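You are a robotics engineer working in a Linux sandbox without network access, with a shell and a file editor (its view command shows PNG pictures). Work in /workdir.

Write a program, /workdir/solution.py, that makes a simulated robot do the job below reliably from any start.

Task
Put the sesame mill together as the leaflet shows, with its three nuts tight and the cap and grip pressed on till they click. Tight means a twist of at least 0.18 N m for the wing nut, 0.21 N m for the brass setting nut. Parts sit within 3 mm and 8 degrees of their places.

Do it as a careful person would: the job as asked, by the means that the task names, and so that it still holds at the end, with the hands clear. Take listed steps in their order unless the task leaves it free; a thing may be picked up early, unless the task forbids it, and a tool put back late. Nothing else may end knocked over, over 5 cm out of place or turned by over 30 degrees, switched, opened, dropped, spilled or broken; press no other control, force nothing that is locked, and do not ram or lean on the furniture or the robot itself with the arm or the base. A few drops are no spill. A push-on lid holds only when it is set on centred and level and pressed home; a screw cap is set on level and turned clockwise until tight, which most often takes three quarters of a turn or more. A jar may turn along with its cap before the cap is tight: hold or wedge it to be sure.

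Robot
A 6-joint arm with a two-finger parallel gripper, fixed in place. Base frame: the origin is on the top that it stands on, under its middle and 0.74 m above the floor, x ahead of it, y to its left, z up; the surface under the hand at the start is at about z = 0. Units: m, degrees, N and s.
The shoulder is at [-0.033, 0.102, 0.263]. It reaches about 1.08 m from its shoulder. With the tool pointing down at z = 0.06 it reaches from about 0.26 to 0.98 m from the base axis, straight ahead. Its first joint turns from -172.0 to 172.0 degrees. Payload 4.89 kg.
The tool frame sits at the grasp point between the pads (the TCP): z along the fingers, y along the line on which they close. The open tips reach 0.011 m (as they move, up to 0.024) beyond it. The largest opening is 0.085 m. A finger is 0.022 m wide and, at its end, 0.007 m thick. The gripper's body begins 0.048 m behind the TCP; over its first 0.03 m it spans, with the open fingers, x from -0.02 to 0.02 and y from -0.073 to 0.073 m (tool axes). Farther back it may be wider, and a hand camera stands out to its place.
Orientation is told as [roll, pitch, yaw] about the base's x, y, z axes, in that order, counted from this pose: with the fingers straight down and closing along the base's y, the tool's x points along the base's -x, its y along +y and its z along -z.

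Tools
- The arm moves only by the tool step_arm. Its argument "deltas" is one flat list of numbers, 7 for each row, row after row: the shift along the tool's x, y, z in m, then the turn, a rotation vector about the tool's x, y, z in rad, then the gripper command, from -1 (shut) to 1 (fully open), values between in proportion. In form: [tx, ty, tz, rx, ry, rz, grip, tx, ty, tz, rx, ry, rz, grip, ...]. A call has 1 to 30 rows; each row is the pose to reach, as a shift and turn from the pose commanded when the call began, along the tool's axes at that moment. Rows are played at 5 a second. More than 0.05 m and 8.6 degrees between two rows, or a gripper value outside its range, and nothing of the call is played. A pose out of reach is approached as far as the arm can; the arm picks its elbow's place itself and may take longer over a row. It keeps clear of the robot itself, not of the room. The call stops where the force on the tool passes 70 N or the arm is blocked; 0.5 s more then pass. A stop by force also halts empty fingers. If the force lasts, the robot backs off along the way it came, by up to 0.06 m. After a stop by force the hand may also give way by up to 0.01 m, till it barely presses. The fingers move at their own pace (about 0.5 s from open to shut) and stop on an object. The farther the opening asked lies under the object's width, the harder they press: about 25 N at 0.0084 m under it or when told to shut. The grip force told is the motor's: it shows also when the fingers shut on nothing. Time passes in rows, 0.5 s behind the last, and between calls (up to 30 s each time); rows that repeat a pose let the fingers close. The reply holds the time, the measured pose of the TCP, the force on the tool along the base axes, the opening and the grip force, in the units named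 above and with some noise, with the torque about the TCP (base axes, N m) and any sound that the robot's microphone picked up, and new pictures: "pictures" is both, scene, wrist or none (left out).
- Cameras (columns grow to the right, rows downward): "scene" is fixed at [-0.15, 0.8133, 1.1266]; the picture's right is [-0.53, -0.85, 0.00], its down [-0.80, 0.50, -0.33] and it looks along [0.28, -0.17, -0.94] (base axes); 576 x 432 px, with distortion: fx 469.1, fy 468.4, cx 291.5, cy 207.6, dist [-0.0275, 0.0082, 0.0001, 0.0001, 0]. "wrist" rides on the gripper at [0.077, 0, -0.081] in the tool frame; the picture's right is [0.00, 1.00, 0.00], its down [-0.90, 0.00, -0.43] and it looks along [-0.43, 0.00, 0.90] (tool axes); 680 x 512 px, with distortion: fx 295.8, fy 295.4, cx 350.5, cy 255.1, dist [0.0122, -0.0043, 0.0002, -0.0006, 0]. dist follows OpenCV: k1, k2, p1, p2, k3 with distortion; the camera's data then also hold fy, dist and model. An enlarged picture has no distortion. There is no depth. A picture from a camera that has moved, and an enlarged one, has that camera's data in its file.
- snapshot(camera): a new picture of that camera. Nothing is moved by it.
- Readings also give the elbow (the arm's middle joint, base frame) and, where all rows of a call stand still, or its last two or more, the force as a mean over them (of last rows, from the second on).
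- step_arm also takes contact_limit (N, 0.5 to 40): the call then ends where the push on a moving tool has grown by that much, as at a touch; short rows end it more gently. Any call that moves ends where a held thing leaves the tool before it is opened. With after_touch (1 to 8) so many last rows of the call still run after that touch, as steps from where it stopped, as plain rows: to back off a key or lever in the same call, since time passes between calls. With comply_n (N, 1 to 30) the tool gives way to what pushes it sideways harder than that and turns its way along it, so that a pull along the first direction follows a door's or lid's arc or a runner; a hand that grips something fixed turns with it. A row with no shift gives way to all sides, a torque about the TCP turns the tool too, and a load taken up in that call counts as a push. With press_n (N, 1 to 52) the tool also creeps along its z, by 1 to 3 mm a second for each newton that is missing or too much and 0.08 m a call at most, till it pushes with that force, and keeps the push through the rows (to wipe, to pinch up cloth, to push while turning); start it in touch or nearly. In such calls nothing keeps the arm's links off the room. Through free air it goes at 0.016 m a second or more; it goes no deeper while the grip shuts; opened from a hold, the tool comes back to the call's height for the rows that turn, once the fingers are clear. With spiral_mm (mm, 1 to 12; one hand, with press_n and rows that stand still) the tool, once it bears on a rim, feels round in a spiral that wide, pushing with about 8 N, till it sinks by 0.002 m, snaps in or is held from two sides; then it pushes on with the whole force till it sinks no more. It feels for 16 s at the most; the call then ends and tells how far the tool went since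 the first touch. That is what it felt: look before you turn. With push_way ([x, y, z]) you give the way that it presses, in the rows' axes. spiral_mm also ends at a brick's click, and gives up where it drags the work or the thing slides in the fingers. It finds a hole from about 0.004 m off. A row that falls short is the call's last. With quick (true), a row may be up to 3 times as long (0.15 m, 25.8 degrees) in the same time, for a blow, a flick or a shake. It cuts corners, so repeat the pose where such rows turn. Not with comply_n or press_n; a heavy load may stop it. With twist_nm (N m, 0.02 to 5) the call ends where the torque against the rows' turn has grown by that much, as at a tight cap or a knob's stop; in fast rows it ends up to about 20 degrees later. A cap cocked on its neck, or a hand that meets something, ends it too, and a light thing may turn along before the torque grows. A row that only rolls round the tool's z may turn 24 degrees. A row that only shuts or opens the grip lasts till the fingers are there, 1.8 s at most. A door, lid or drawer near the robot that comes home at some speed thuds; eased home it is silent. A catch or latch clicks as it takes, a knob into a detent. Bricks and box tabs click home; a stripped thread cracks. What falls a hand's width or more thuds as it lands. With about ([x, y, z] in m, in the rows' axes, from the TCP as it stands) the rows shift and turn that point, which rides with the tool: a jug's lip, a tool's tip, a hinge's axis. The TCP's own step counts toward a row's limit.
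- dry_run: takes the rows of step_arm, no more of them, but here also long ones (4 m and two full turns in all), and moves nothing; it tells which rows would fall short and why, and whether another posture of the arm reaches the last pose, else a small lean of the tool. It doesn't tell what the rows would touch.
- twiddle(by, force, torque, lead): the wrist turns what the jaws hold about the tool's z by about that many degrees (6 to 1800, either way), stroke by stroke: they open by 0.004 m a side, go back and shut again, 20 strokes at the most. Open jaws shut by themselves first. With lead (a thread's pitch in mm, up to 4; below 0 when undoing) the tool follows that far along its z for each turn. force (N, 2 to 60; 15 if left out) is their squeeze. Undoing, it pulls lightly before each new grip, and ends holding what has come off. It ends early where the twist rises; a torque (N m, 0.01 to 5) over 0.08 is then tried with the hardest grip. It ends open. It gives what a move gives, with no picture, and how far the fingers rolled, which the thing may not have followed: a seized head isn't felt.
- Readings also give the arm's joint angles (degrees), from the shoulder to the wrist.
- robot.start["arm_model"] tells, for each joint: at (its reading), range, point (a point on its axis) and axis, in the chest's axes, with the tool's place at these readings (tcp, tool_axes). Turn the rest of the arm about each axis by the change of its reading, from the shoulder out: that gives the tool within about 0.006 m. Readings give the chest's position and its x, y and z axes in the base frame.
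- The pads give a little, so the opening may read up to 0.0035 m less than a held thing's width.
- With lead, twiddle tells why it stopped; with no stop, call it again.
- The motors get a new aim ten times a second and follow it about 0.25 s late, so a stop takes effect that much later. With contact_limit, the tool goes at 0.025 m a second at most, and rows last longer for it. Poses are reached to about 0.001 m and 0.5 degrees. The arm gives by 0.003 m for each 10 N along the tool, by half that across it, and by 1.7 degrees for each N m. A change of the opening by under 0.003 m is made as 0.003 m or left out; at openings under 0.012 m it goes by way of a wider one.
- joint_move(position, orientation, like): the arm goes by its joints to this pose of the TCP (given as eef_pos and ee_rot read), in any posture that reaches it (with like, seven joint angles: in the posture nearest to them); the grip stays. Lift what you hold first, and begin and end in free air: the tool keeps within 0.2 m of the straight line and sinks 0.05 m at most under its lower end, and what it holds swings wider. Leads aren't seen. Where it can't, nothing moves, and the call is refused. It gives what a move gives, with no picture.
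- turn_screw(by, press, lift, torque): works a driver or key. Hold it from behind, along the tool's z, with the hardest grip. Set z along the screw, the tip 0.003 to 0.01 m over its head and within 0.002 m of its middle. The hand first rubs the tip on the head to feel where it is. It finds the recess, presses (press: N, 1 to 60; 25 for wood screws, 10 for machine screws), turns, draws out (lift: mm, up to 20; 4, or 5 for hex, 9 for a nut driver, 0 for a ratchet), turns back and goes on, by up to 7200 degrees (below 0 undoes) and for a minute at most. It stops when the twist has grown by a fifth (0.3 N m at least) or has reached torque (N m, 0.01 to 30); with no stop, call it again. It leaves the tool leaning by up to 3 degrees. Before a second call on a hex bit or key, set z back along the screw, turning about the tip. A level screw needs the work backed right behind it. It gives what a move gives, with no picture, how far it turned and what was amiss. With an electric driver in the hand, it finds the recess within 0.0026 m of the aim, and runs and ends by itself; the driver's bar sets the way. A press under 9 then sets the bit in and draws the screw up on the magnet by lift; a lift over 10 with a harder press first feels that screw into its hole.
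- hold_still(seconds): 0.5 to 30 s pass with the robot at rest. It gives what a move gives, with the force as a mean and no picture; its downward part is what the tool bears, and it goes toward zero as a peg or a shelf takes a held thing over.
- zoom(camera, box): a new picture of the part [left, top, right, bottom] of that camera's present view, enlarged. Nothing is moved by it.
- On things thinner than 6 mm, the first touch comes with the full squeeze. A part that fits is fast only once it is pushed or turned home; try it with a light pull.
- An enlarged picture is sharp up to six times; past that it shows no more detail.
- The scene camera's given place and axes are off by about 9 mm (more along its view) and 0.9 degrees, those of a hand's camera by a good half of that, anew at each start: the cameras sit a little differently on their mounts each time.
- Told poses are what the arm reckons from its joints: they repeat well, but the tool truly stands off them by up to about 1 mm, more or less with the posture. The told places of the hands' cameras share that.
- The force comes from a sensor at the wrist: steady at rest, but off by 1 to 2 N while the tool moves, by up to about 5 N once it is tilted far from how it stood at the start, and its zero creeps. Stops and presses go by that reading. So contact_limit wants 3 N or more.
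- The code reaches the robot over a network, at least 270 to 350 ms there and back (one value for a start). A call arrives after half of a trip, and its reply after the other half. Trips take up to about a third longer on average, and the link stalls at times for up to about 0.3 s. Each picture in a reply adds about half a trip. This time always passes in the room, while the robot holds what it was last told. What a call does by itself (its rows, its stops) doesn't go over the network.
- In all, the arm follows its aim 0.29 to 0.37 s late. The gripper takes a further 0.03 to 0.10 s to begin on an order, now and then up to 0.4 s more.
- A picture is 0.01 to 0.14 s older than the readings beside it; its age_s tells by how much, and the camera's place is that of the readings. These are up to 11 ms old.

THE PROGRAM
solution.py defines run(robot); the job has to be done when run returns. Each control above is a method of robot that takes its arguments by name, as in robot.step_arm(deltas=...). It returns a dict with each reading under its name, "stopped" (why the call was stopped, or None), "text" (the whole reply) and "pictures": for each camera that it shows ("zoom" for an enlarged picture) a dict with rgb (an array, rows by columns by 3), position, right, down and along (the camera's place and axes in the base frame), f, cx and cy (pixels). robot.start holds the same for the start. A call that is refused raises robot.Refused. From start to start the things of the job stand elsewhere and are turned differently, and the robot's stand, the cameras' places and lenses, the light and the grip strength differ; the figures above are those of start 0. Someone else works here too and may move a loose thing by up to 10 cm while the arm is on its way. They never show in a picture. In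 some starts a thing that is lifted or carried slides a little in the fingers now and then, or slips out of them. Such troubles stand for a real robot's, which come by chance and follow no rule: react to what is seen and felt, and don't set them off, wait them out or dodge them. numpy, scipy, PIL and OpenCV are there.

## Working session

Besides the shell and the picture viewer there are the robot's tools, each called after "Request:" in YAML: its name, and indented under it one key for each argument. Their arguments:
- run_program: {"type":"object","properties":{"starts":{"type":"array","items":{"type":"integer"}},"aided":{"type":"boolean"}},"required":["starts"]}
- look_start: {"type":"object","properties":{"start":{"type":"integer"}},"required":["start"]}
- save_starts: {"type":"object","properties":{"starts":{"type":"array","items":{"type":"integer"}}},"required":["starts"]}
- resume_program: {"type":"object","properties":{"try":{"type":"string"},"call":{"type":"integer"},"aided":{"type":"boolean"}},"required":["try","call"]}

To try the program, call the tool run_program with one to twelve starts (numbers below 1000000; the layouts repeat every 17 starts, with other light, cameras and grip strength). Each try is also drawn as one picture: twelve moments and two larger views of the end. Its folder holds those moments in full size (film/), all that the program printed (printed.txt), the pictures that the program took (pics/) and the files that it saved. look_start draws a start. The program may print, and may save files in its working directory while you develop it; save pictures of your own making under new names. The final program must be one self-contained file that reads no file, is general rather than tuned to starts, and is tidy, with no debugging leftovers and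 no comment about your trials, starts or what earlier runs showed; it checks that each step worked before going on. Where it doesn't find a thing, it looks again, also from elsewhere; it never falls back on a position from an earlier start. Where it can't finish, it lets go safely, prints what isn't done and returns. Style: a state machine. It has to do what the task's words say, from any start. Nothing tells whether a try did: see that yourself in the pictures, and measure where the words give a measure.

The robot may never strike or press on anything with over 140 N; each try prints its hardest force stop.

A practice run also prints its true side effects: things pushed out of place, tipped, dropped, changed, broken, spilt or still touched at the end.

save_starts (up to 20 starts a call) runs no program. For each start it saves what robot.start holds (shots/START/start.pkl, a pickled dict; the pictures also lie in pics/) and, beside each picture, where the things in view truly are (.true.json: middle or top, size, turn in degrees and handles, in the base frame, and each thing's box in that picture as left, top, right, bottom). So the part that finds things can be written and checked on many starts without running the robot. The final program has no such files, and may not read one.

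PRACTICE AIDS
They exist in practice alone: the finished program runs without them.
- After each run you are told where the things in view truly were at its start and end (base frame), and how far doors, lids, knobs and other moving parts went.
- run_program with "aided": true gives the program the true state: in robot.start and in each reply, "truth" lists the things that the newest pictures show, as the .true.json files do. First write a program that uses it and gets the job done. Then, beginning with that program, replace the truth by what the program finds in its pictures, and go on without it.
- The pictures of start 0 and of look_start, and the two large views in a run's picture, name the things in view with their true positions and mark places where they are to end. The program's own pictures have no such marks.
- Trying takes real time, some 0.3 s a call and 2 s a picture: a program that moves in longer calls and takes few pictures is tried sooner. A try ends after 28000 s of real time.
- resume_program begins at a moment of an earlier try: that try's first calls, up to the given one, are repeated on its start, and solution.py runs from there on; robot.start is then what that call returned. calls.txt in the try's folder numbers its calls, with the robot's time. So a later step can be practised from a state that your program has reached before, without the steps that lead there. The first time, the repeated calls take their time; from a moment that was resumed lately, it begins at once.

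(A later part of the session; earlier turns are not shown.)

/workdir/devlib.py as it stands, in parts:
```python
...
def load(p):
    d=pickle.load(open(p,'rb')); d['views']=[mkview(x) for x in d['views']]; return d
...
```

```bash
cd /workdir; python3 - <<'E'
import pickle,glob
for f in sorted(glob.glob('runs/048_start20/d*.pkl')):
    d=pickle.load(open(f,'rb'))
    s=[(t['centre'],t['tilt'],t['foot_top_z']) for t in d['truth'] if t['name']=='white spacer']
    print(f.split('/')[-1], s)
E
python3 - <<'E'
import cv2,numpy as np
R='/workdir/runs/048_start20/'
ims=[cv2.imread(R+n) for n in ('d230_seated_spacer.jpg','d355_seated_wingnut.jpg','d436_seated_wingnut.jpg','d452_seated_hopper.jpg')]
ims=[cv2.resize(i,(600,450)) for i in ims]
cv2.imwrite('/workdir/tmp/v.png',np.vstack([np.hstack(ims[:2]),np.hstack(ims[2:])]))
E
```

```text
d043_examine_nut.pkl [([0.211, 0.236, 0.006], 0, [0.0, 0.012]), ([0.27, 0.218, 0.006], 0, [0.0, 0.012])]
d065_examine_nut.pkl [([0.211, 0.236, 0.006], 0, [0.0, 0.012]), ([0.27, 0.218, 0.006], 0, [0.0, 0.012])]
d069_confirm_drawer.pkl [([0.211, 0.236, 0.006], 0, [0.0, 0.012]), ([0.27, 0.218, 0.006], 0, [0.0, 0.012])]
d074_inspect_drawer.pkl [([0.211, 0.236, 0.006], 0, [0.0, 0.012]), ([0.27, 0.218, 0.006], 0, [0.0, 0.012])]
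d088_seated_drawer.pkl [([0.211, 0.236, 0.006], 0, [0.0, 0.012]), ([0.27, 0.218, 0.006], 0, [0.0, 0.012])]
d092_confirm_bush.pkl [([0.211, 0.236, 0.006], 0, [0.0, 0.012]), ([0.27, 0.218, 0.006], 0, [0.0, 0.012])]
d103_seated_bush.pkl [([0.211, 0.236, 0.006], 0, [0.0, 0.012]), ([0.27, 0.218, 0.006], 0, [0.0, 0.012])]
d104_seated_bush.pkl [([0.211, 0.236, 0.006], 0, [0.0, 0.012]), ([0.27, 0.218, 0.006], 0, [0.0, 0.012])]
d107_confirm_disc.pkl [([0.211, 0.236, 0.006], 0, [0.0, 0.012]), ([0.27, 0.218, 0.006], 0, [0.0, 0.012])]
d112_inspect_disc.pkl [([0.211, 0.236, 0.006], 0, [0.0, 0.012]), ([0.27, 0.218, 0.006], 0, [0.0, 0.012])]
d119_seated_disc.pkl [([0.211, 0.236, 0.006], 0, [0.0, 0.012]), ([0.27, 0.218, 0.006], 0, [0.0, 0.012])]
d122_confirm_runner.pkl [([0.211, 0.236, 0.006], 0, [0.0, 0.012]), ([0.27, 0.218, 0.006], 0, [0.0, 0.012])]
d133_seated_runner.pkl [([0.211, 0.236, 0.006], 0, [0.0, 0.012]), ([0.27, 0.218, 0.006], 0, [0.0, 0.012])]
d143_examine_runner.pkl [([0.211, 0.236, 0.006], 0, [0.0, 0.012]), ([0.27, 0.218, 0.006], 0, [0.0, 0.012])]
d146_confirm_runner.pkl [([0.211, 0.236, 0.006], 0, [0.0, 0.012]), ([0.27, 0.218, 0.006], 0, [0.0, 0.012])]
d151_inspect_runner.pkl [([0.211, 0.236, 0.006], 0, [0.0, 0.012]), ([0.27, 0.218, 0.006], 0, [0.0, 0.012])]
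d160_seated_runner.pkl [([0.211, 0.236, 0.006], 0, [0.0, 0.012]), ([0.27, 0.218, 0.006], 0, [0.0, 0.012])]
d165_confirm_housing.pkl [([0.211, 0.236, 0.006], 0, [0.0, 0.012]), ([0.27, 0.218, 0.006], 0, [0.0, 0.012])]
d171_inspect_housing.pkl [([0.211, 0.236, 0.006], 0, [0.0, 0.012]), ([0.27, 0.218, 0.006], 0, [0.0, 0.012])]
d178_seated_housing.pkl [([0.211, 0.236, 0.006], 0, [0.0, 0.012]), ([0.27, 0.218, 0.006], 0, [0.0, 0.012])]
d181_confirm_spacer.pkl [([0.211, 0.236, 0.006], 0, [0.0, 0.012]), ([0.27, 0.218, 0.006], 0, [0.0, 0.012])]
d200_examine_spacer.pkl [([0.211, 0.236, 0.006], 0, [0.0, 0.012]), ([0.347, 0.252, 0.006], 180, [0.0, 0.012])]
d203_confirm_spacer.pkl [([0.211, 0.236, 0.006], 0, [0.0, 0.012]), ([0.347, 0.252, 0.006], 180, [0.0, 0.012])]
d208_inspect_spacer.pkl [([0.211, 0.236, 0.006], 0, [0.0, 0.012]), ([0.251, 0.536, 0.101], 180, [0.095, 0.107])]
d215_seated_spacer.pkl []
d218_confirm_spacer.pkl []
d223_inspect_spacer.pkl []
d230_seated_spacer.pkl [([0.25, 0.664, 0.068], 0, [0.062, 0.074]), ([0.251, 0.536, 0.068], 180, [0.062, 0.074])]
d233_confirm_wingnut.pkl [([0.25, 0.664, 0.068], 0, [0.062, 0.074]), ([0.251, 0.536, 0.068], 180, [0.062, 0.074])]
d244_seated_wingnut.pkl [([0.25, 0.664, 0.068], 0, [0.062, 0.074]), ([0.251, 0.536, 0.068], 180, [0.062, 0.074])]
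d245_seated_wingnut.pkl [([0.25, 0.664, 0.068], 0, [0.062, 0.074]), ([0.251, 0.536, 0.068], 180, [0.062, 0.074])]
d339_seated_wingnut.pkl [([-0.104, 1.128, 0.008], 90, [-0.003, 0.019]), ([0.251, 0.536, 0.068], 180, [0.062, 0.074])]
d342_confirm_wingnut.pkl [([-0.104, 1.128, 0.008], 90, [-0.003, 0.019]), ([0.251, 0.536, 0.068], 180, [0.062, 0.074])]
d347_inspect_wingnut.pkl [([-0.104, 1.128, 0.008], 90, [-0.003, 0.019]), ([0.251, 0.536, 0.068], 180, [0.062, 0.074])]
d355_seated_wingnut.pkl [([-0.104, 1.128, 0.008], 90, [-0.003, 0.019]), ([0.251, 0.536, 0.068], 180, [0.062, 0.074])]
d436_seated_wingnut.pkl [([-0.104, 1.128, 0.008], 90, [-0.003, 0.019]), ([0.251, 0.536, 0.068], 180, [0.062, 0.074])]
d439_confirm_hopper.pkl [([-0.104, 1.128, 0.008], 90, [-0.003, 0.019]), ([0.251, 0.536, 0.068], 180, [0.062, 0.074])]
d444_inspect_hopper.pkl [([-0.104, 1.128, 0.008], 90, [-0.003, 0.019]), ([0.251, 0.536, 0.068], 180, [0.062, 0.074])]
d452_seated_hopper.pkl [([-0.104, 1.128, 0.008], 90, [-0.003, 0.019]), ([0.251, 0.536, 0.068], 180, [0.062, 0.074])]
d455_confirm_crank.pkl [([-0.104, 1.128, 0.008], 90, [-0.003, 0.019]), ([0.251, 0.536, 0.068], 180, [0.062, 0.074])]
d474_examine_crank.pkl [([-0.104, 1.128, 0.008], 90, [-0.003, 0.019]), ([0.251, 0.536, 0.068], 180, [0.062, 0.074])]
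d477_confirm_crank.pkl [([-0.104, 1.128, 0.008], 90, [-0.003, 0.019]), ([0.251, 0.536, 0.068], 180, [0.062, 0.074])]
d482_inspect_crank.pkl [([-0.104, 1.128, 0.008], 90, [-0.003, 0.019]), ([0.251, 0.536, 0.068], 180, [0.062, 0.074])]
d494_seated_crank.pkl [([-0.104, 1.128, 0.008], 90, [-0.003, 0.019]), ([0.251, 0.536, 0.068], 180, [0.062, 0.074])]
d498_confirm_collar.pkl [([-0.104, 1.128, 0.008], 90, [-0.003, 0.019]), ([0.251, 0.536, 0.068], 180, [0.062, 0.074])]
d503_inspect_collar.pkl [([-0.104, 1.128, 0.008], 90, [-0.003, 0.019]), ([0.251, 0.536, 0.068], 180, [0.062, 0.074])]
d510_seated_collar.pkl [([-0.104, 1.128, 0.008], 90, [-0.003, 0.019]), ([0.251, 0.536, 0.068], 180, [0.062, 0.074])]
d513_confirm_nut.pkl [([-0.104, 1.128, 0.008], 90, [-0.003, 0.019]), ([0.251, 0.536, 0.068], 180, [0.062, 0.074])]
d518_inspect_nut.pkl [([-0.104, 1.128, 0.008], 90, [-0.003, 0.019]), ([0.251, 0.536, 0.068], 180, [0.062, 0.074])]
d525_seated_nut.pkl [([-0.104, 1.128, 0.008], 90, [-0.003, 0.019]), ([0.251, 0.536, 0.068], 180, [0.062, 0.074])]
d578_seated_nut.pkl [([-0.104, 1.128, 0.008], 90, [-0.003, 0.019]), ([0.251, 0.536, 0.068], 180, [0.062, 0.074])]
d581_confirm_cap.pkl [([-0.104, 1.128, 0.008], 90, [-0.003, 0.019]), ([0.251, 0.536, 0.068], 180, [0.062, 0.074])]
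d586_inspect_cap.pkl [([-0.104, 1.128, 0.008], 90, [-0.003, 0.019]), ([0.251, 0.536, 0.068], 180, [0.062, 0.074])]
d594_seated_cap.pkl [([-0.104, 1.128, 0.008], 90, [-0.003, 0.019]), ([0.251, 0.536, 0.068], 180, [0.062, 0.074])]
d603_seated_cap.pkl [([-0.104, 1.128, 0.008], 90, [-0.003, 0.019]), ([0.251, 0.536, 0.068], 180, [0.062, 0.074])]
d606_crank_crank.pkl [([-0.104, 1.128, 0.008], 90, [-0.003, 0.019]), ([0.251, 0.536, 0.068], 180, [0.062, 0.074])]
d609_confirm_grip.pkl [([-0.104, 1.128, 0.008], 90, [-0.003, 0.019]), ([0.251, 0.536, 0.068], 180, [0.062, 0.074])]
d620_seated_grip.pkl [([-0.104, 1.128, 0.008], 90, [-0.003, 0.019]), ([0.251, 0.536, 0.068], 180, [0.062, 0.074])]
d621_seated_grip.pkl [([-0.104, 1.128, 0.008], 90, [-0.003, 0.019]), ([0.251, 0.536, 0.068], 180, [0.062, 0.074])]
d630_seated_grip.pkl [([-0.104, 1.128, 0.008], 90, [-0.003, 0.019]), ([0.251, 0.536, 0.068], 180, [0.062, 0.074])]
```

View /workdir/tmp/v.png

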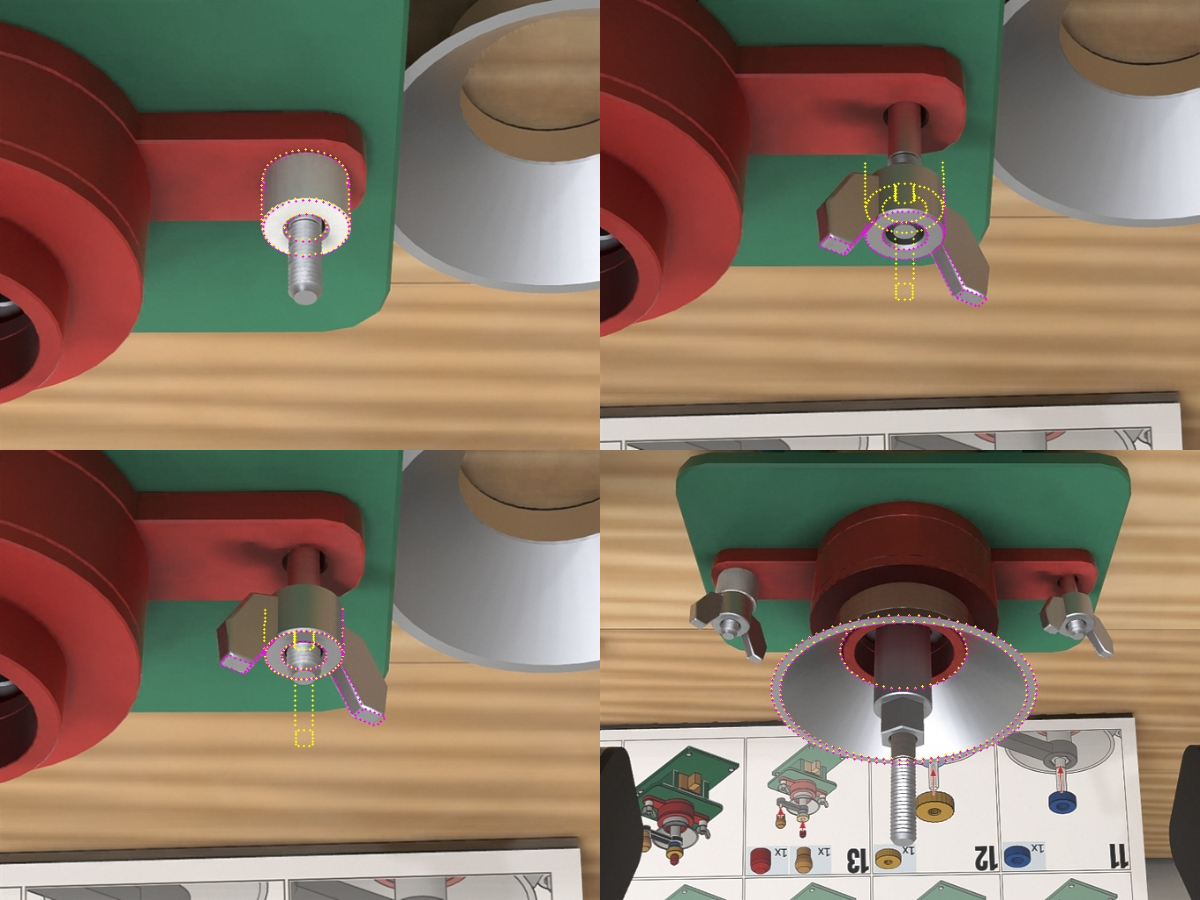

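```bash
cd /workdir; sed -n '/^244 /,/^340 /p' runs/048_start20/replies.txt | grep -v "^[0-9]" | sed -E 's/\| (joint angles|elbow|chest position|chest axes|joints allow)[^|]*//g' | cut -c1-300 | awk '{print NR+243": "$0}' | head -100
```

```text
244:    5.96 times; it has an f, cx and cy of its own
245:    5.96 times; it has an f, cx and cy of its own
246:    time: 657.3 | eef_pos: [0.2511, 0.5334, 0.1321] | ee_rot: [3.6, -6.0, 58.3] | contact_force: [-0.1, 0.5, 0.3] | mean force: [0.05, 0.92, -0.17] | torque: [-0.08, -0.04, 0.02] | finger_gap: 0.0236 | gripper_force: 0.0 
247:    time: 659.4 | eef_pos: [0.251, 0.5335, 0.1077] | ee_rot: [3.6, -6.0, 58.3] | contact_force: [0.1, 0.6, 0.2] | torque: [-0.1, 0.0, 0.01] | finger_gap: 0.0236 | gripper_force: 0.1 
248:    time: 661.0 | eef_pos: [0.2505, 0.5339, 0.1079] | ee_rot: [3.6, -6.0, 58.3] | contact_force: [-1.9, 2.1, 0.6] | mean force: [-1.63, 2.01, 0.58] | torque: [-0.08, 0.0, 0.03] | finger_gap: 0.0141 | gripper_force: 24.4 
249:    time: 665.5 | eef_pos: [0.2503, 0.5331, 0.1075] | ee_rot: [-2.3, 6.3, -110.3] | contact_force: [-3.8, -1.9, 0.7] | torque: [-0.17, -0.09, 0.04] | finger_gap: 0.0141 | gripper_force: 24.4 
250:    time: 667.5 | eef_pos: [0.2502, 0.5331, 0.1074] | ee_rot: [-2.3, 6.3, -110.5] | contact_force: [0.1, 0.5, -0.2] | mean force: [-0.12, 0.49, -0.26] | torque: [-0.06, 0.01, 0.01] | finger_gap: 0.0239 | gripper_force: 0.0 
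251:    time: 673.5 | eef_pos: [0.2512, 0.5341, 0.1269] | ee_rot: [2.5, -6.7, 69.6] | contact_force: [-0.2, 0.4, 0.2] | torque: [-0.04, -0.06, 0.01] | finger_gap: 0.0239 | gripper_force: 0.0 
252:    time: 675.4 | eef_pos: [0.2511, 0.5342, 0.1071] | ee_rot: [2.5, -6.7, 69.6] | contact_force: [-0.3, 0.8, -0.2] | torque: [-0.09, -0.06, 0.02] | finger_gap: 0.0239 | gripper_force: 0.1 
253:    time: 677.0 | eef_pos: [0.2506, 0.5342, 0.1071] | ee_rot: [2.6, -6.7, 69.6] | contact_force: [-2.7, 1.8, 0.4] | mean force: [-2.13, 1.59, 0.44] | torque: [-0.09, -0.06, 0.01] | finger_gap: 0.0141 | gripper_force: 24.6 
254:    time: 682.3 | eef_pos: [0.2506, 0.534, 0.107] | ee_rot: [-2.5, 6.6, -110.3] | contact_force: [-2.9, 0.7, 2.5] | torque: [-0.14, -0.12, 0.03] | finger_gap: 0.0131 | gripper_force: 24.8 
255:    time: 683.9 | eef_pos: [0.2505, 0.5341, 0.1062] | ee_rot: [-2.6, 6.6, -110.3] | contact_force: [0.5, 0.8, 0.2] | mean force: [-0.4, 1.06, 0.53] | torque: [-0.12, 0.05, 0.02] | finger_gap: 0.0243 | gripper_force: 0.1 
256:    time: 689.9 | eef_pos: [0.2506, 0.5341, 0.1263] | ee_rot: [2.5, -6.4, 69.5] | contact_force: [0.4, 0.6, 0.1] | torque: [-0.05, 0.02, 0.04] | finger_gap: 0.0243 | gripper_force: 0.0 
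257:    time: 691.8 | eef_pos: [0.2507, 0.534, 0.1065] | ee_rot: [2.5, -6.4, 69.5] | contact_force: [0.2, 0.6, 0.6] | torque: [-0.11, 0.01, 0.02] | finger_gap: 0.0243 | gripper_force: 0.1 
258:    time: 693.4 | eef_pos: [0.2504, 0.534, 0.1066] | ee_rot: [2.5, -6.5, 69.5] | contact_force: [-0.7, 0.9, 0.9] | mean force: [-0.44, 0.78, 0.94] | torque: [-0.08, 0.04, 0.03] | finger_gap: 0.0131 | gripper_force: 24.8 
259:    time: 699.1 | eef_pos: [0.2503, 0.5338, 0.1065] | ee_rot: [-2.3, 6.6, -110.1] | contact_force: [-1.0, 0.4, 2.8] | torque: [-0.11, -0.1, 0.05] | finger_gap: 0.0131 | gripper_force: 25.2 
260:    time: 700.7 | eef_pos: [0.2503, 0.5338, 0.1064] | ee_rot: [-2.3, 6.6, -110.1] | contact_force: [0.1, 0.5, 0.4] | mean force: [-0.07, 0.53, 0.77] | torque: [-0.08, 0.0, 0.0] | finger_gap: 0.0243 | gripper_force: 0.0 
261:    time: 706.6 | eef_pos: [0.2509, 0.5338, 0.1256] | ee_rot: [2.4, -6.4, 69.7] | contact_force: [-0.2, 0.4, 0.0] | torque: [-0.06, -0.06, -0.01] | finger_gap: 0.0243 | gripper_force: 0.0 
262:    time: 708.6 | eef_pos: [0.2508, 0.5337, 0.1064] | ee_rot: [2.5, -6.4, 69.7] | contact_force: [-0.1, 0.7, 0.3] | torque: [-0.09, -0.03, 0.01] | finger_gap: 0.0243 | gripper_force: 0.1 
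263:    time: 710.2 | eef_pos: [0.2505, 0.5338, 0.1064] | ee_rot: [2.5, -6.4, 69.7] | contact_force: [-2.2, 1.5, 0.2] | mean force: [-1.51, 1.27, 0.22] | torque: [-0.07, -0.06, 0.04] | finger_gap: 0.0131 | gripper_force: 24.7 
264:    time: 714.3 | eef_pos: [0.2504, 0.5337, 0.1064] | ee_rot: [-2.2, 6.7, -109.8] | contact_force: [-0.6, -0.1, 2.9] | torque: [-0.04, -0.06, 0.04] | finger_gap: 0.0131 | gripper_force: 24.5 
265:    time: 715.9 | eef_pos: [0.2504, 0.5336, 0.105] | ee_rot: [-2.2, 6.7, -109.8] | contact_force: [-0.5, 0.1, 0.5] | mean force: [-0.38, 0.37, 0.81] | torque: [-0.04, -0.1, 0.02] | finger_gap: 0.0243 | gripper_force: 0.2 
266:    time: 721.8 | eef_pos: [0.2508, 0.5338, 0.1255] | ee_rot: [2.5, -6.5, 70.0] | contact_force: [-0.4, 0.3, 0.0] | torque: [-0.04, -0.08, 0.0] | finger_gap: 0.0243 | gripper_force: 0.1 
267:    time: 723.8 | eef_pos: [0.2509, 0.5339, 0.1055] | ee_rot: [2.5, -6.5, 70.0] | contact_force: [-0.1, 0.7, 0.6] | torque: [-0.11, -0.01, 0.03] | finger_gap: 0.0243 | gripper_force: 0.1 
268:    time: 725.4 | eef_pos: [0.2507, 0.534, 0.1055] | ee_rot: [2.5, -6.5, 70.0] | contact_force: [-1.4, 1.0, 0.6] | mean force: [-0.98, 0.81, 0.52] | torque: [-0.06, 0.0, 0.04] | finger_gap: 0.0131 | gripper_force: 25.2 
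269:    time: 729.9 | eef_pos: [0.2505, 0.5338, 0.1056] | ee_rot: [-2.2, 6.8, -110.0] | contact_force: [-0.9, -0.1, 3.5] | torque: [-0.15, -0.06, 0.05] | finger_gap: 0.0131 | gripper_force: 24.8 
270:    time: 731.5 | eef_pos: [0.2505, 0.5336, 0.1046] | ee_rot: [-2.2, 6.8, -110.0] | contact_force: [0.5, 0.8, 0.7] | mean force: [0.12, 0.43, 1.05] | torque: [-0.11, 0.08, 0.06] | finger_gap: 0.0243 | gripper_force: 0.0 
271:    time: 737.4 | eef_pos: [0.2508, 0.5339, 0.1247] | ee_rot: [2.5, -6.5, 69.7] | contact_force: [-0.1, 1.3, -0.1] | torque: [-0.16, -0.02, 0.02] | finger_gap: 0.0243 | gripper_force: 0.0 
272:    time: 739.4 | eef_pos: [0.2509, 0.5339, 0.1054] | ee_rot: [2.5, -6.4, 69.7] | contact_force: [0.1, 0.3, 0.9] | torque: [-0.06, 0.02, 0.02] | finger_gap: 0.0243 | gripper_force: 0.0 
273:    time: 741.0 | eef_pos: [0.2505, 0.534, 0.1055] | ee_rot: [2.6, -6.5, 69.7] | contact_force: [-2.1, 1.1, 0.7] | mean force: [-1.63, 0.86, 0.75] | torque: [0.0, 0.04, 0.03] | finger_gap: 0.0131 | gripper_force: 24.9 
274:    time: 745.9 | eef_pos: [0.2503, 0.5338, 0.1055] | ee_rot: [-2.2, 6.5, -110.0] | contact_force: [-0.8, 0.4, 2.7] | torque: [-0.17, -0.15, 0.04] | finger_gap: 0.0131 | gripper_force: 24.9 
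275:    time: 747.5 | eef_pos: [0.2503, 0.5336, 0.1045] | ee_rot: [-2.2, 6.5, -110.0] | contact_force: [-0.1, 1.0, 0.0] | mean force: [-0.17, 0.8, 0.39] | torque: [-0.14, -0.03, 0.03] | finger_gap: 0.0243 | gripper_force: 0.0 
276:    time: 753.4 | eef_pos: [0.2507, 0.5339, 0.1244] | ee_rot: [2.5, -6.7, 70.0] | contact_force: [-0.1, 0.2, 0.1] | torque: [-0.01, -0.02, 0.01] | finger_gap: 0.0243 | gripper_force: 0.0 
277:    time: 755.4 | eef_pos: [0.2508, 0.534, 0.1045] | ee_rot: [2.5, -6.6, 69.9] | contact_force: [0.5, 0.5, 0.2] | torque: [-0.06, 0.05, 0.04] | finger_gap: 0.0243 | gripper_force: 0.1 
278:    time: 757.0 | eef_pos: [0.2505, 0.534, 0.1046] | ee_rot: [2.5, -6.7, 69.9] | contact_force: [-0.8, 0.9, 0.8] | mean force: [-0.65, 0.86, 0.63] | torque: [-0.03, 0.07, 0.06] | finger_gap: 0.0131 | gripper_force: 24.9 
279:    time: 761.9 | eef_pos: [0.2504, 0.5338, 0.1047] | ee_rot: [-2.4, 6.5, -110.2] | contact_force: [-0.7, 0.5, 2.8] | torque: [-0.12, -0.15, 0.05] | finger_gap: 0.0131 | gripper_force: 24.8 
280:    time: 763.5 | eef_pos: [0.2503, 0.5337, 0.1037] | ee_rot: [-2.4, 6.5, -110.2] | contact_force: [0.3, 0.5, 0.3] | mean force: [-0.05, 0.74, 0.75] | torque: [-0.08, 0.01, 0.01] | finger_gap: 0.0243 | gripper_force: 0.1 
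281:    time: 769.4 | eef_pos: [0.2502, 0.5335, 0.1238] | ee_rot: [2.4, -6.5, 69.8] | contact_force: [-0.4, 0.9, 0.0] | torque: [-0.13, -0.09, 0.01] | finger_gap: 0.0243 | gripper_force: 0.1 
282:    time: 771.4 | eef_pos: [0.2505, 0.5338, 0.1041] | ee_rot: [2.5, -6.5, 69.8] | contact_force: [0.2, 0.6, 0.2] | torque: [-0.08, 0.01, -0.01] | finger_gap: 0.0243 | gripper_force: 0.0 
283:    time: 773.0 | eef_pos: [0.2504, 0.5337, 0.1042] | ee_rot: [2.4, -6.5, 69.8] | contact_force: [-0.1, 0.2, 0.9] | mean force: [0.08, 0.43, 0.71] | torque: [-0.05, -0.01, 0.0] | finger_gap: 0.0131 | gripper_force: 24.6 
284:    time: 774.4 | eef_pos: [0.2503, 0.5338, 0.1042] | ee_rot: [3.6, -5.6, 54.3] | contact_force: [-0.4, 1.3, 1.4] | torque: [-0.18, -0.01, -0.02] | finger_gap: 0.0131 | gripper_force: 24.4 | stopped in row 3: the torque grew by the amount asked; the commanded pose is now the measured one
285:    time: 775.9 | eef_pos: [0.2503, 0.5338, 0.1041] | ee_rot: [3.6, -5.6, 54.6] | contact_force: [-0.2, 0.4, 0.6] | mean force: [-0.15, 0.6, 0.69] | torque: [-0.09, -0.05, 0.01] | finger_gap: 0.0243 | gripper_force: 0.0 
286:    time: 777.5 | eef_pos: [0.2503, 0.5337, 0.1239] | ee_rot: [3.6, -5.6, 54.6] | contact_force: [-0.2, 0.5, -0.4] | torque: [-0.07, -0.05, 0.02] | finger_gap: 0.0243 | gripper_force: 0.1 
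287:    time: 778.6 | eef_pos: [0.2509, 0.5333, 0.1238] | ee_rot: [4.3, -5.8, 54.1] | contact_force: [0.2, 0.2, -0.3] | torque: [-0.05, 0.02, 0.02] | finger_gap: 0.0243 | gripper_force: 0.2 
288:    time: 780.6 | eef_pos: [0.2513, 0.5334, 0.1039] | ee_rot: [4.3, -5.9, 54.1] | contact_force: [-0.3, 0.0, 0.2] | torque: [0.0, -0.07, -0.01] | finger_gap: 0.0243 | gripper_force: 0.0 
289:    time: 782.2 | eef_pos: [0.2506, 0.5338, 0.1038] | ee_rot: [4.2, -5.9, 54.1] | contact_force: [-2.8, 2.3, 1.0] | mean force: [-1.9, 1.47, 0.94] | torque: [-0.08, -0.12, 0.02] | finger_gap: 0.0131 | gripper_force: 25.2 
290:    time: 783.5 | eef_pos: [0.2506, 0.5339, 0.1037] | ee_rot: [4.3, -5.6, 51.0] | contact_force: [-1.4, 0.7, 0.5] | torque: [-0.14, -0.26, 0.01] | finger_gap: 0.0131 | gripper_force: 24.3 
291:    time: 784.9 | eef_pos: [0.2506, 0.5339, 0.1037] | ee_rot: [4.5, -5.5, 48.4] | contact_force: [-1.0, 0.6, 0.0] | torque: [-0.11, -0.27, 0.03] | finger_gap: 0.0137 | gripper_force: 25.5 
292:    time: 786.2 | eef_pos: [0.2505, 0.5338, 0.1037] | ee_rot: [4.6, -5.4, 45.4] | contact_force: [-0.7, -0.4, 0.1] | torque: [-0.04, -0.21, 0.03] | finger_gap: 0.0137 | gripper_force: 25.1 
293:    time: 787.6 | eef_pos: [0.2506, 0.5338, 0.1037] | ee_rot: [5.0, -4.9, 42.1] | contact_force: [-0.6, 0.3, -0.4] | torque: [-0.11, -0.21, 0.06] | finger_gap: 0.0137 | gripper_force: 24.8 
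294:    time: 789.0 | eef_pos: [0.2505, 0.5338, 0.1037] | ee_rot: [5.1, -4.7, 39.1] | contact_force: [-0.6, 0.8, 0.0] | torque: [-0.17, -0.24, 0.03] | finger_gap: 0.0137 | gripper_force: 24.8 
295:    time: 790.3 | eef_pos: [0.2505, 0.5338, 0.1037] | ee_rot: [5.2, -4.5, 36.1] | contact_force: [-1.5, 0.4, 0.1] | torque: [-0.11, -0.33, 0.03] | finger_gap: 0.0137 | gripper_force: 24.7 
296:    time: 791.7 | eef_pos: [0.2506, 0.5338, 0.1037] | ee_rot: [5.5, -3.9, 33.0] | contact_force: [-0.3, 0.9, 0.5] | torque: [-0.24, -0.23, 0.03] | finger_gap: 0.0137 | gripper_force: 25.0 
297:    time: 793.0 | eef_pos: [0.2505, 0.5338, 0.1037] | ee_rot: [5.5, -3.7, 30.4] | contact_force: [-0.3, 0.6, 0.5] | torque: [-0.17, -0.2, 0.05] | finger_gap: 0.0137 | gripper_force: 24.7 
298:    time: 794.4 | eef_pos: [0.2506, 0.5338, 0.1038] | ee_rot: [5.8, -3.2, 27.2] | contact_force: [-0.2, 0.7, 0.0] | torque: [-0.18, -0.22, 0.03] | finger_gap: 0.0137 | gripper_force: 24.7 
299:    time: 795.7 | eef_pos: [0.2505, 0.5337, 0.1037] | ee_rot: [6.1, -3.1, 24.2] | contact_force: [-0.5, 0.9, 0.4] | torque: [-0.26, -0.17, 0.05] | finger_gap: 0.0137 | gripper_force: 25.1 
300:    time: 797.3 | eef_pos: [0.2507, 0.5336, 0.1037] | ee_rot: [6.4, -2.6, 24.2] | contact_force: [0.2, 0.4, 0.3] | mean force: [0.19, 0.42, 0.35] | torque: [-0.04, -0.01, 0.03] | finger_gap: 0.0236 | gripper_force: 0.0 
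301:    time: 803.2 | eef_pos: [0.2506, 0.5336, 0.1237] | ee_rot: [-6.4, 2.7, -155.9] | contact_force: [0.3, 0.3, -0.1] | torque: [-0.03, 0.03, 0.02] | finger_gap: 0.0236 | gripper_force: 0.0 
302:    time: 805.2 | eef_pos: [0.2505, 0.5337, 0.104] | ee_rot: [-6.4, 2.7, -156.0] | contact_force: [0.0, 0.7, 0.2] | torque: [-0.1, -0.02, 0.03] | finger_gap: 0.0236 | gripper_force: 0.0 
303:    time: 806.7 | eef_pos: [0.2504, 0.5338, 0.104] | ee_rot: [-6.2, 2.7, -156.0] | contact_force: [-0.6, 1.2, 1.0] | mean force: [-0.6, 1.4, 0.59] | torque: [-0.16, -0.1, 0.04] | finger_gap: 0.0137 | gripper_force: 24.7 
304:    time: 810.9 | eef_pos: [0.2503, 0.5338, 0.1037] | ee_rot: [6.2, -2.9, 24.2] | contact_force: [-0.3, 0.8, 1.2] | torque: [-0.24, -0.16, 0.02] | finger_gap: 0.0137 | gripper_force: 24.6 
305:    time: 812.4 | eef_pos: [0.2503, 0.5338, 0.1037] | ee_rot: [6.2, -2.9, 24.2] | contact_force: [-0.1, 1.1, 0.9] | mean force: [0.03, 0.82, 0.73] | torque: [-0.18, -0.03, 0.0] | finger_gap: 0.0236 | gripper_force: 0.0 
306:    time: 818.4 | eef_pos: [0.2506, 0.5334, 0.1229] | ee_rot: [-6.3, 2.8, -155.9] | contact_force: [-0.1, 0.6, -0.2] | torque: [-0.08, -0.03, -0.01] | finger_gap: 0.0236 | gripper_force: 0.0 
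307:    time: 820.4 | eef_pos: [0.2504, 0.5334, 0.1034] | ee_rot: [-6.3, 2.8, -155.9] | contact_force: [-0.2, 0.7, 0.1] | torque: [-0.12, -0.05, 0.02] | finger_gap: 0.0236 | gripper_force: 0.1 
308:    time: 821.9 | eef_pos: [0.2503, 0.5336, 0.1035] | ee_rot: [-6.2, 2.9, -155.8] | contact_force: [-1.1, 1.7, 0.4] | mean force: [-0.77, 1.37, 0.33] | torque: [-0.11, -0.15, 0.03] | finger_gap: 0.0137 | gripper_force: 24.9 
309:    time: 826.5 | eef_pos: [0.25, 0.5335, 0.1032] | ee_rot: [6.0, -3.0, 24.0] | contact_force: [-3.4, 2.0, 1.1] | torque: [-0.18, -0.14, 0.05] | finger_gap: 0.0137 | gripper_force: 24.9 
310:    time: 828.2 | eef_pos: [0.2501, 0.5335, 0.1032] | ee_rot: [6.3, -2.6, 24.0] | contact_force: [0.4, 0.6, 0.0] | mean force: [-0.72, 1.14, 0.3] | torque: [-0.07, 0.05, 0.01] | finger_gap: 0.0236 | gripper_force: 0.0 
311:    time: 834.2 | eef_pos: [0.2506, 0.5332, 0.1222] | ee_rot: [-6.3, 2.9, -156.3] | contact_force: [0.4, 0.8, -0.4] | torque: [-0.09, 0.04, 0.04] | finger_gap: 0.0236 | gripper_force: 0.1 
312:    time: 836.1 | eef_pos: [0.2506, 0.5335, 0.103] | ee_rot: [-6.4, 2.9, -156.4] | contact_force: [-0.1, 0.2, 0.7] | torque: [-0.04, -0.01, 0.02] | finger_gap: 0.0236 | gripper_force: 0.1 
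313:    time: 837.7 | eef_pos: [0.2505, 0.5336, 0.103] | ee_rot: [-6.1, 2.9, -156.3] | contact_force: [-0.2, 1.8, 0.4] | mean force: [-0.42, 1.17, 0.65] | torque: [-0.1, -0.09, 0.03] | finger_gap: 0.0137 | gripper_force: 24.6 
314:    time: 843.1 | eef_pos: [0.2502, 0.5335, 0.1029] | ee_rot: [6.3, -3.0, 23.7] | contact_force: [-1.1, 0.5, 2.9] | torque: [-0.23, -0.21, 0.04] | finger_gap: 0.0137 | gripper_force: 24.9 
315:    time: 844.6 | eef_pos: [0.2503, 0.5336, 0.102] | ee_rot: [6.3, -3.0, 23.7] | contact_force: [0.0, 0.1, -0.1] | mean force: [-0.12, 0.24, 0.52] | torque: [-0.01, -0.02, 0.01] | finger_gap: 0.0236 | gripper_force: 0.0 
316:    time: 850.6 | eef_pos: [0.251, 0.5335, 0.1223] | ee_rot: [-6.3, 2.6, -156.5] | contact_force: [0.0, 1.1, 0.1] | torque: [-0.15, -0.02, 0.02] | finger_gap: 0.0236 | gripper_force: 0.1 
317:    time: 852.5 | eef_pos: [0.2512, 0.5336, 0.1022] | ee_rot: [-6.3, 2.6, -156.6] | contact_force: [-0.1, 1.2, 0.2] | torque: [-0.15, -0.05, 0.01] | finger_gap: 0.0236 | gripper_force: 0.0 
318:    time: 854.1 | eef_pos: [0.2511, 0.5339, 0.1023] | ee_rot: [-6.2, 2.6, -156.5] | contact_force: [-0.9, 2.2, 0.9] | mean force: [-0.56, 2.19, 0.67] | torque: [-0.15, -0.14, 0.02] | finger_gap: 0.0137 | gripper_force: 25.3 
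319:    time: 862.0 | eef_pos: [0.2503, 0.5333, 0.1022] | ee_rot: [6.1, -3.0, 23.5] | contact_force: [-3.7, 1.5, 3.8] | torque: [-0.21, -0.13, 0.06] | finger_gap: 0.0137 | gripper_force: 24.4 
320:    time: 864.0 | eef_pos: [0.2503, 0.5334, 0.1022] | ee_rot: [6.0, -3.0, 23.4] | contact_force: [-0.1, 0.3, 0.4] | mean force: [-0.22, 0.68, 0.49] | torque: [-0.03, -0.05, 0.03] | finger_gap: 0.0236 | gripper_force: 0.0 
321:    time: 870.0 | eef_pos: [0.2507, 0.5333, 0.1215] | ee_rot: [-6.3, 2.9, -156.4] | contact_force: [-0.3, 0.4, 0.1] | torque: [-0.05, -0.06, 0.01] | finger_gap: 0.0236 | gripper_force: 0.1 
322:    time: 871.9 | eef_pos: [0.2505, 0.5339, 0.1013] | ee_rot: [-6.3, 2.9, -156.5] | contact_force: [0.0, 0.6, 0.0] | torque: [-0.07, -0.03, 0.02] | finger_gap: 0.0236 | gripper_force: 0.0 
323:    time: 873.5 | eef_pos: [0.2505, 0.534, 0.1014] | ee_rot: [-6.1, 2.9, -156.4] | contact_force: [-0.6, 2.0, 0.4] | mean force: [-0.22, 1.18, 0.38] | torque: [-0.18, -0.12, 0.05] | finger_gap: 0.0137 | gripper_force: 25.3 
324:    time: 879.5 | eef_pos: [0.2502, 0.5339, 0.1016] | ee_rot: [5.3, -4.2, 35.4] | contact_force: [-0.1, 1.3, 0.4] | torque: [-0.16, -0.04, -0.11] | finger_gap: 0.0137 | gripper_force: 24.9 | stopped in row 26: the torque grew by the amount asked; the commanded pose is now the measured one
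325:    time: 880.9 | eef_pos: [0.2502, 0.5339, 0.1016] | ee_rot: [5.2, -4.3, 36.2] | contact_force: [-0.4, 0.1, 0.3] | mean force: [-0.28, 0.47, 0.3] | torque: [-0.01, -0.08, 0.0] | finger_gap: 0.0236 | gripper_force: 0.1 
326:    time: 886.8 | eef_pos: [0.2501, 0.5332, 0.1219] | ee_rot: [-5.1, 4.4, -144.0] | contact_force: [0.4, 0.9, 0.5] | torque: [-0.12, 0.03, 0.02] | finger_gap: 0.0236 | gripper_force: 0.1 
327:    time: 888.0 | eef_pos: [0.2502, 0.5332, 0.1219] | ee_rot: [-5.5, 4.1, -144.6] | contact_force: [0.2, 1.0, 0.6] | torque: [-0.13, 0.02, 0.02] | finger_gap: 0.0236 | gripper_force: 0.1 
328:    time: 890.0 | eef_pos: [0.2505, 0.5333, 0.1008] | ee_rot: [-5.5, 4.1, -144.6] | contact_force: [0.1, 0.6, 0.5] | torque: [-0.07, -0.03, 0.02] | finger_gap: 0.0236 | gripper_force: 0.1 
329:    time: 891.5 | eef_pos: [0.2503, 0.5335, 0.1009] | ee_rot: [-5.4, 4.1, -144.6] | contact_force: [-0.6, 1.5, 1.2] | mean force: [-0.75, 1.37, 0.99] | torque: [-0.13, -0.03, 0.02] | finger_gap: 0.0137 | gripper_force: 24.3 
330:    time: 892.9 | eef_pos: [0.2502, 0.5334, 0.101] | ee_rot: [-5.4, 3.8, -147.4] | contact_force: [-4.3, 1.6, 0.7] | torque: [-0.15, -0.23, 0.19] | finger_gap: 0.0137 | gripper_force: 25.5 
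331:    time: 894.2 | eef_pos: [0.2501, 0.5334, 0.101] | ee_rot: [-5.6, 3.6, -150.5] | contact_force: [-4.0, 1.6, 1.2] | torque: [-0.12, -0.25, 0.22] | finger_gap: 0.0137 | gripper_force: 24.9 
332:    time: 895.6 | eef_pos: [0.25, 0.5334, 0.101] | ee_rot: [-5.7, 3.4, -153.2] | contact_force: [-4.2, 1.2, 0.6] | torque: [-0.05, -0.26, 0.24] | finger_gap: 0.0137 | gripper_force: 24.7 
333:    time: 896.9 | eef_pos: [0.25, 0.5334, 0.101] | ee_rot: [-6.1, 2.9, -156.2] | contact_force: [-3.9, 1.8, 0.8] | torque: [-0.2, -0.18, 0.23] | finger_gap: 0.0137 | gripper_force: 24.5 
334:    time: 898.3 | eef_pos: [0.2499, 0.5335, 0.1012] | ee_rot: [-6.0, 2.7, -159.1] | contact_force: [-4.1, 1.8, 0.4] | torque: [-0.11, -0.3, 0.29] | finger_gap: 0.0137 | gripper_force: 24.5 
335:    time: 899.6 | eef_pos: [0.2498, 0.5335, 0.1012] | ee_rot: [-6.3, 2.5, -162.1] | contact_force: [-3.5, 1.9, 1.1] | torque: [-0.26, -0.09, 0.36] | finger_gap: 0.0141 | gripper_force: 24.9 
336:    time: 901.6 | eef_pos: [0.2498, 0.5335, 0.1012] | ee_rot: [-6.4, 2.7, -161.9] | contact_force: [0.3, 0.5, 0.1] | mean force: [0.03, 0.72, 0.29] | torque: [-0.05, 0.04, 0.04] | finger_gap: 0.026 | gripper_force: 0.0 
337:    time: 903.1 | eef_pos: [0.2508, 0.5333, 0.1309] | ee_rot: [-6.8, 2.0, -162.8] | contact_force: [-0.2, 0.6, -0.8] | torque: [-0.06, -0.05, 0.0] | finger_gap: 0.026 | gripper_force: 0.0 
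338:    time: 910.1 | eef_pos: [0.141, 0.536, 0.2147] | ee_rot: [-0.1, -25.0, 0.1] | contact_force: [-0.1, -1.0, -1.1] | mean force: [-0.43, -0.72, -0.99] | torque: [0.17, -0.09, 0.11] | finger_gap: 0.0847 | gripper_force: 0.1 
339:    5.96 times; it has an f, cx and cy of its own
```

```bash
cd /workdir; python3 - <<'E'
import cv2,numpy as np
R='/workdir/runs/048_start20/film/'
ims=[cv2.imread(R+n) for n in ('06_588s.png','07_900s.png','08_1056s.png','11_1730s.png')]
print([i.shape for i in ims])
cv2.imwrite('/workdir/tmp/v.png',np.vstack([np.hstack(ims[:2]),np.hstack(ims[2:])]))
E
```

```text
[(400, 640, 3), (400, 640, 3), (400, 640, 3), (400, 640, 3)]
```

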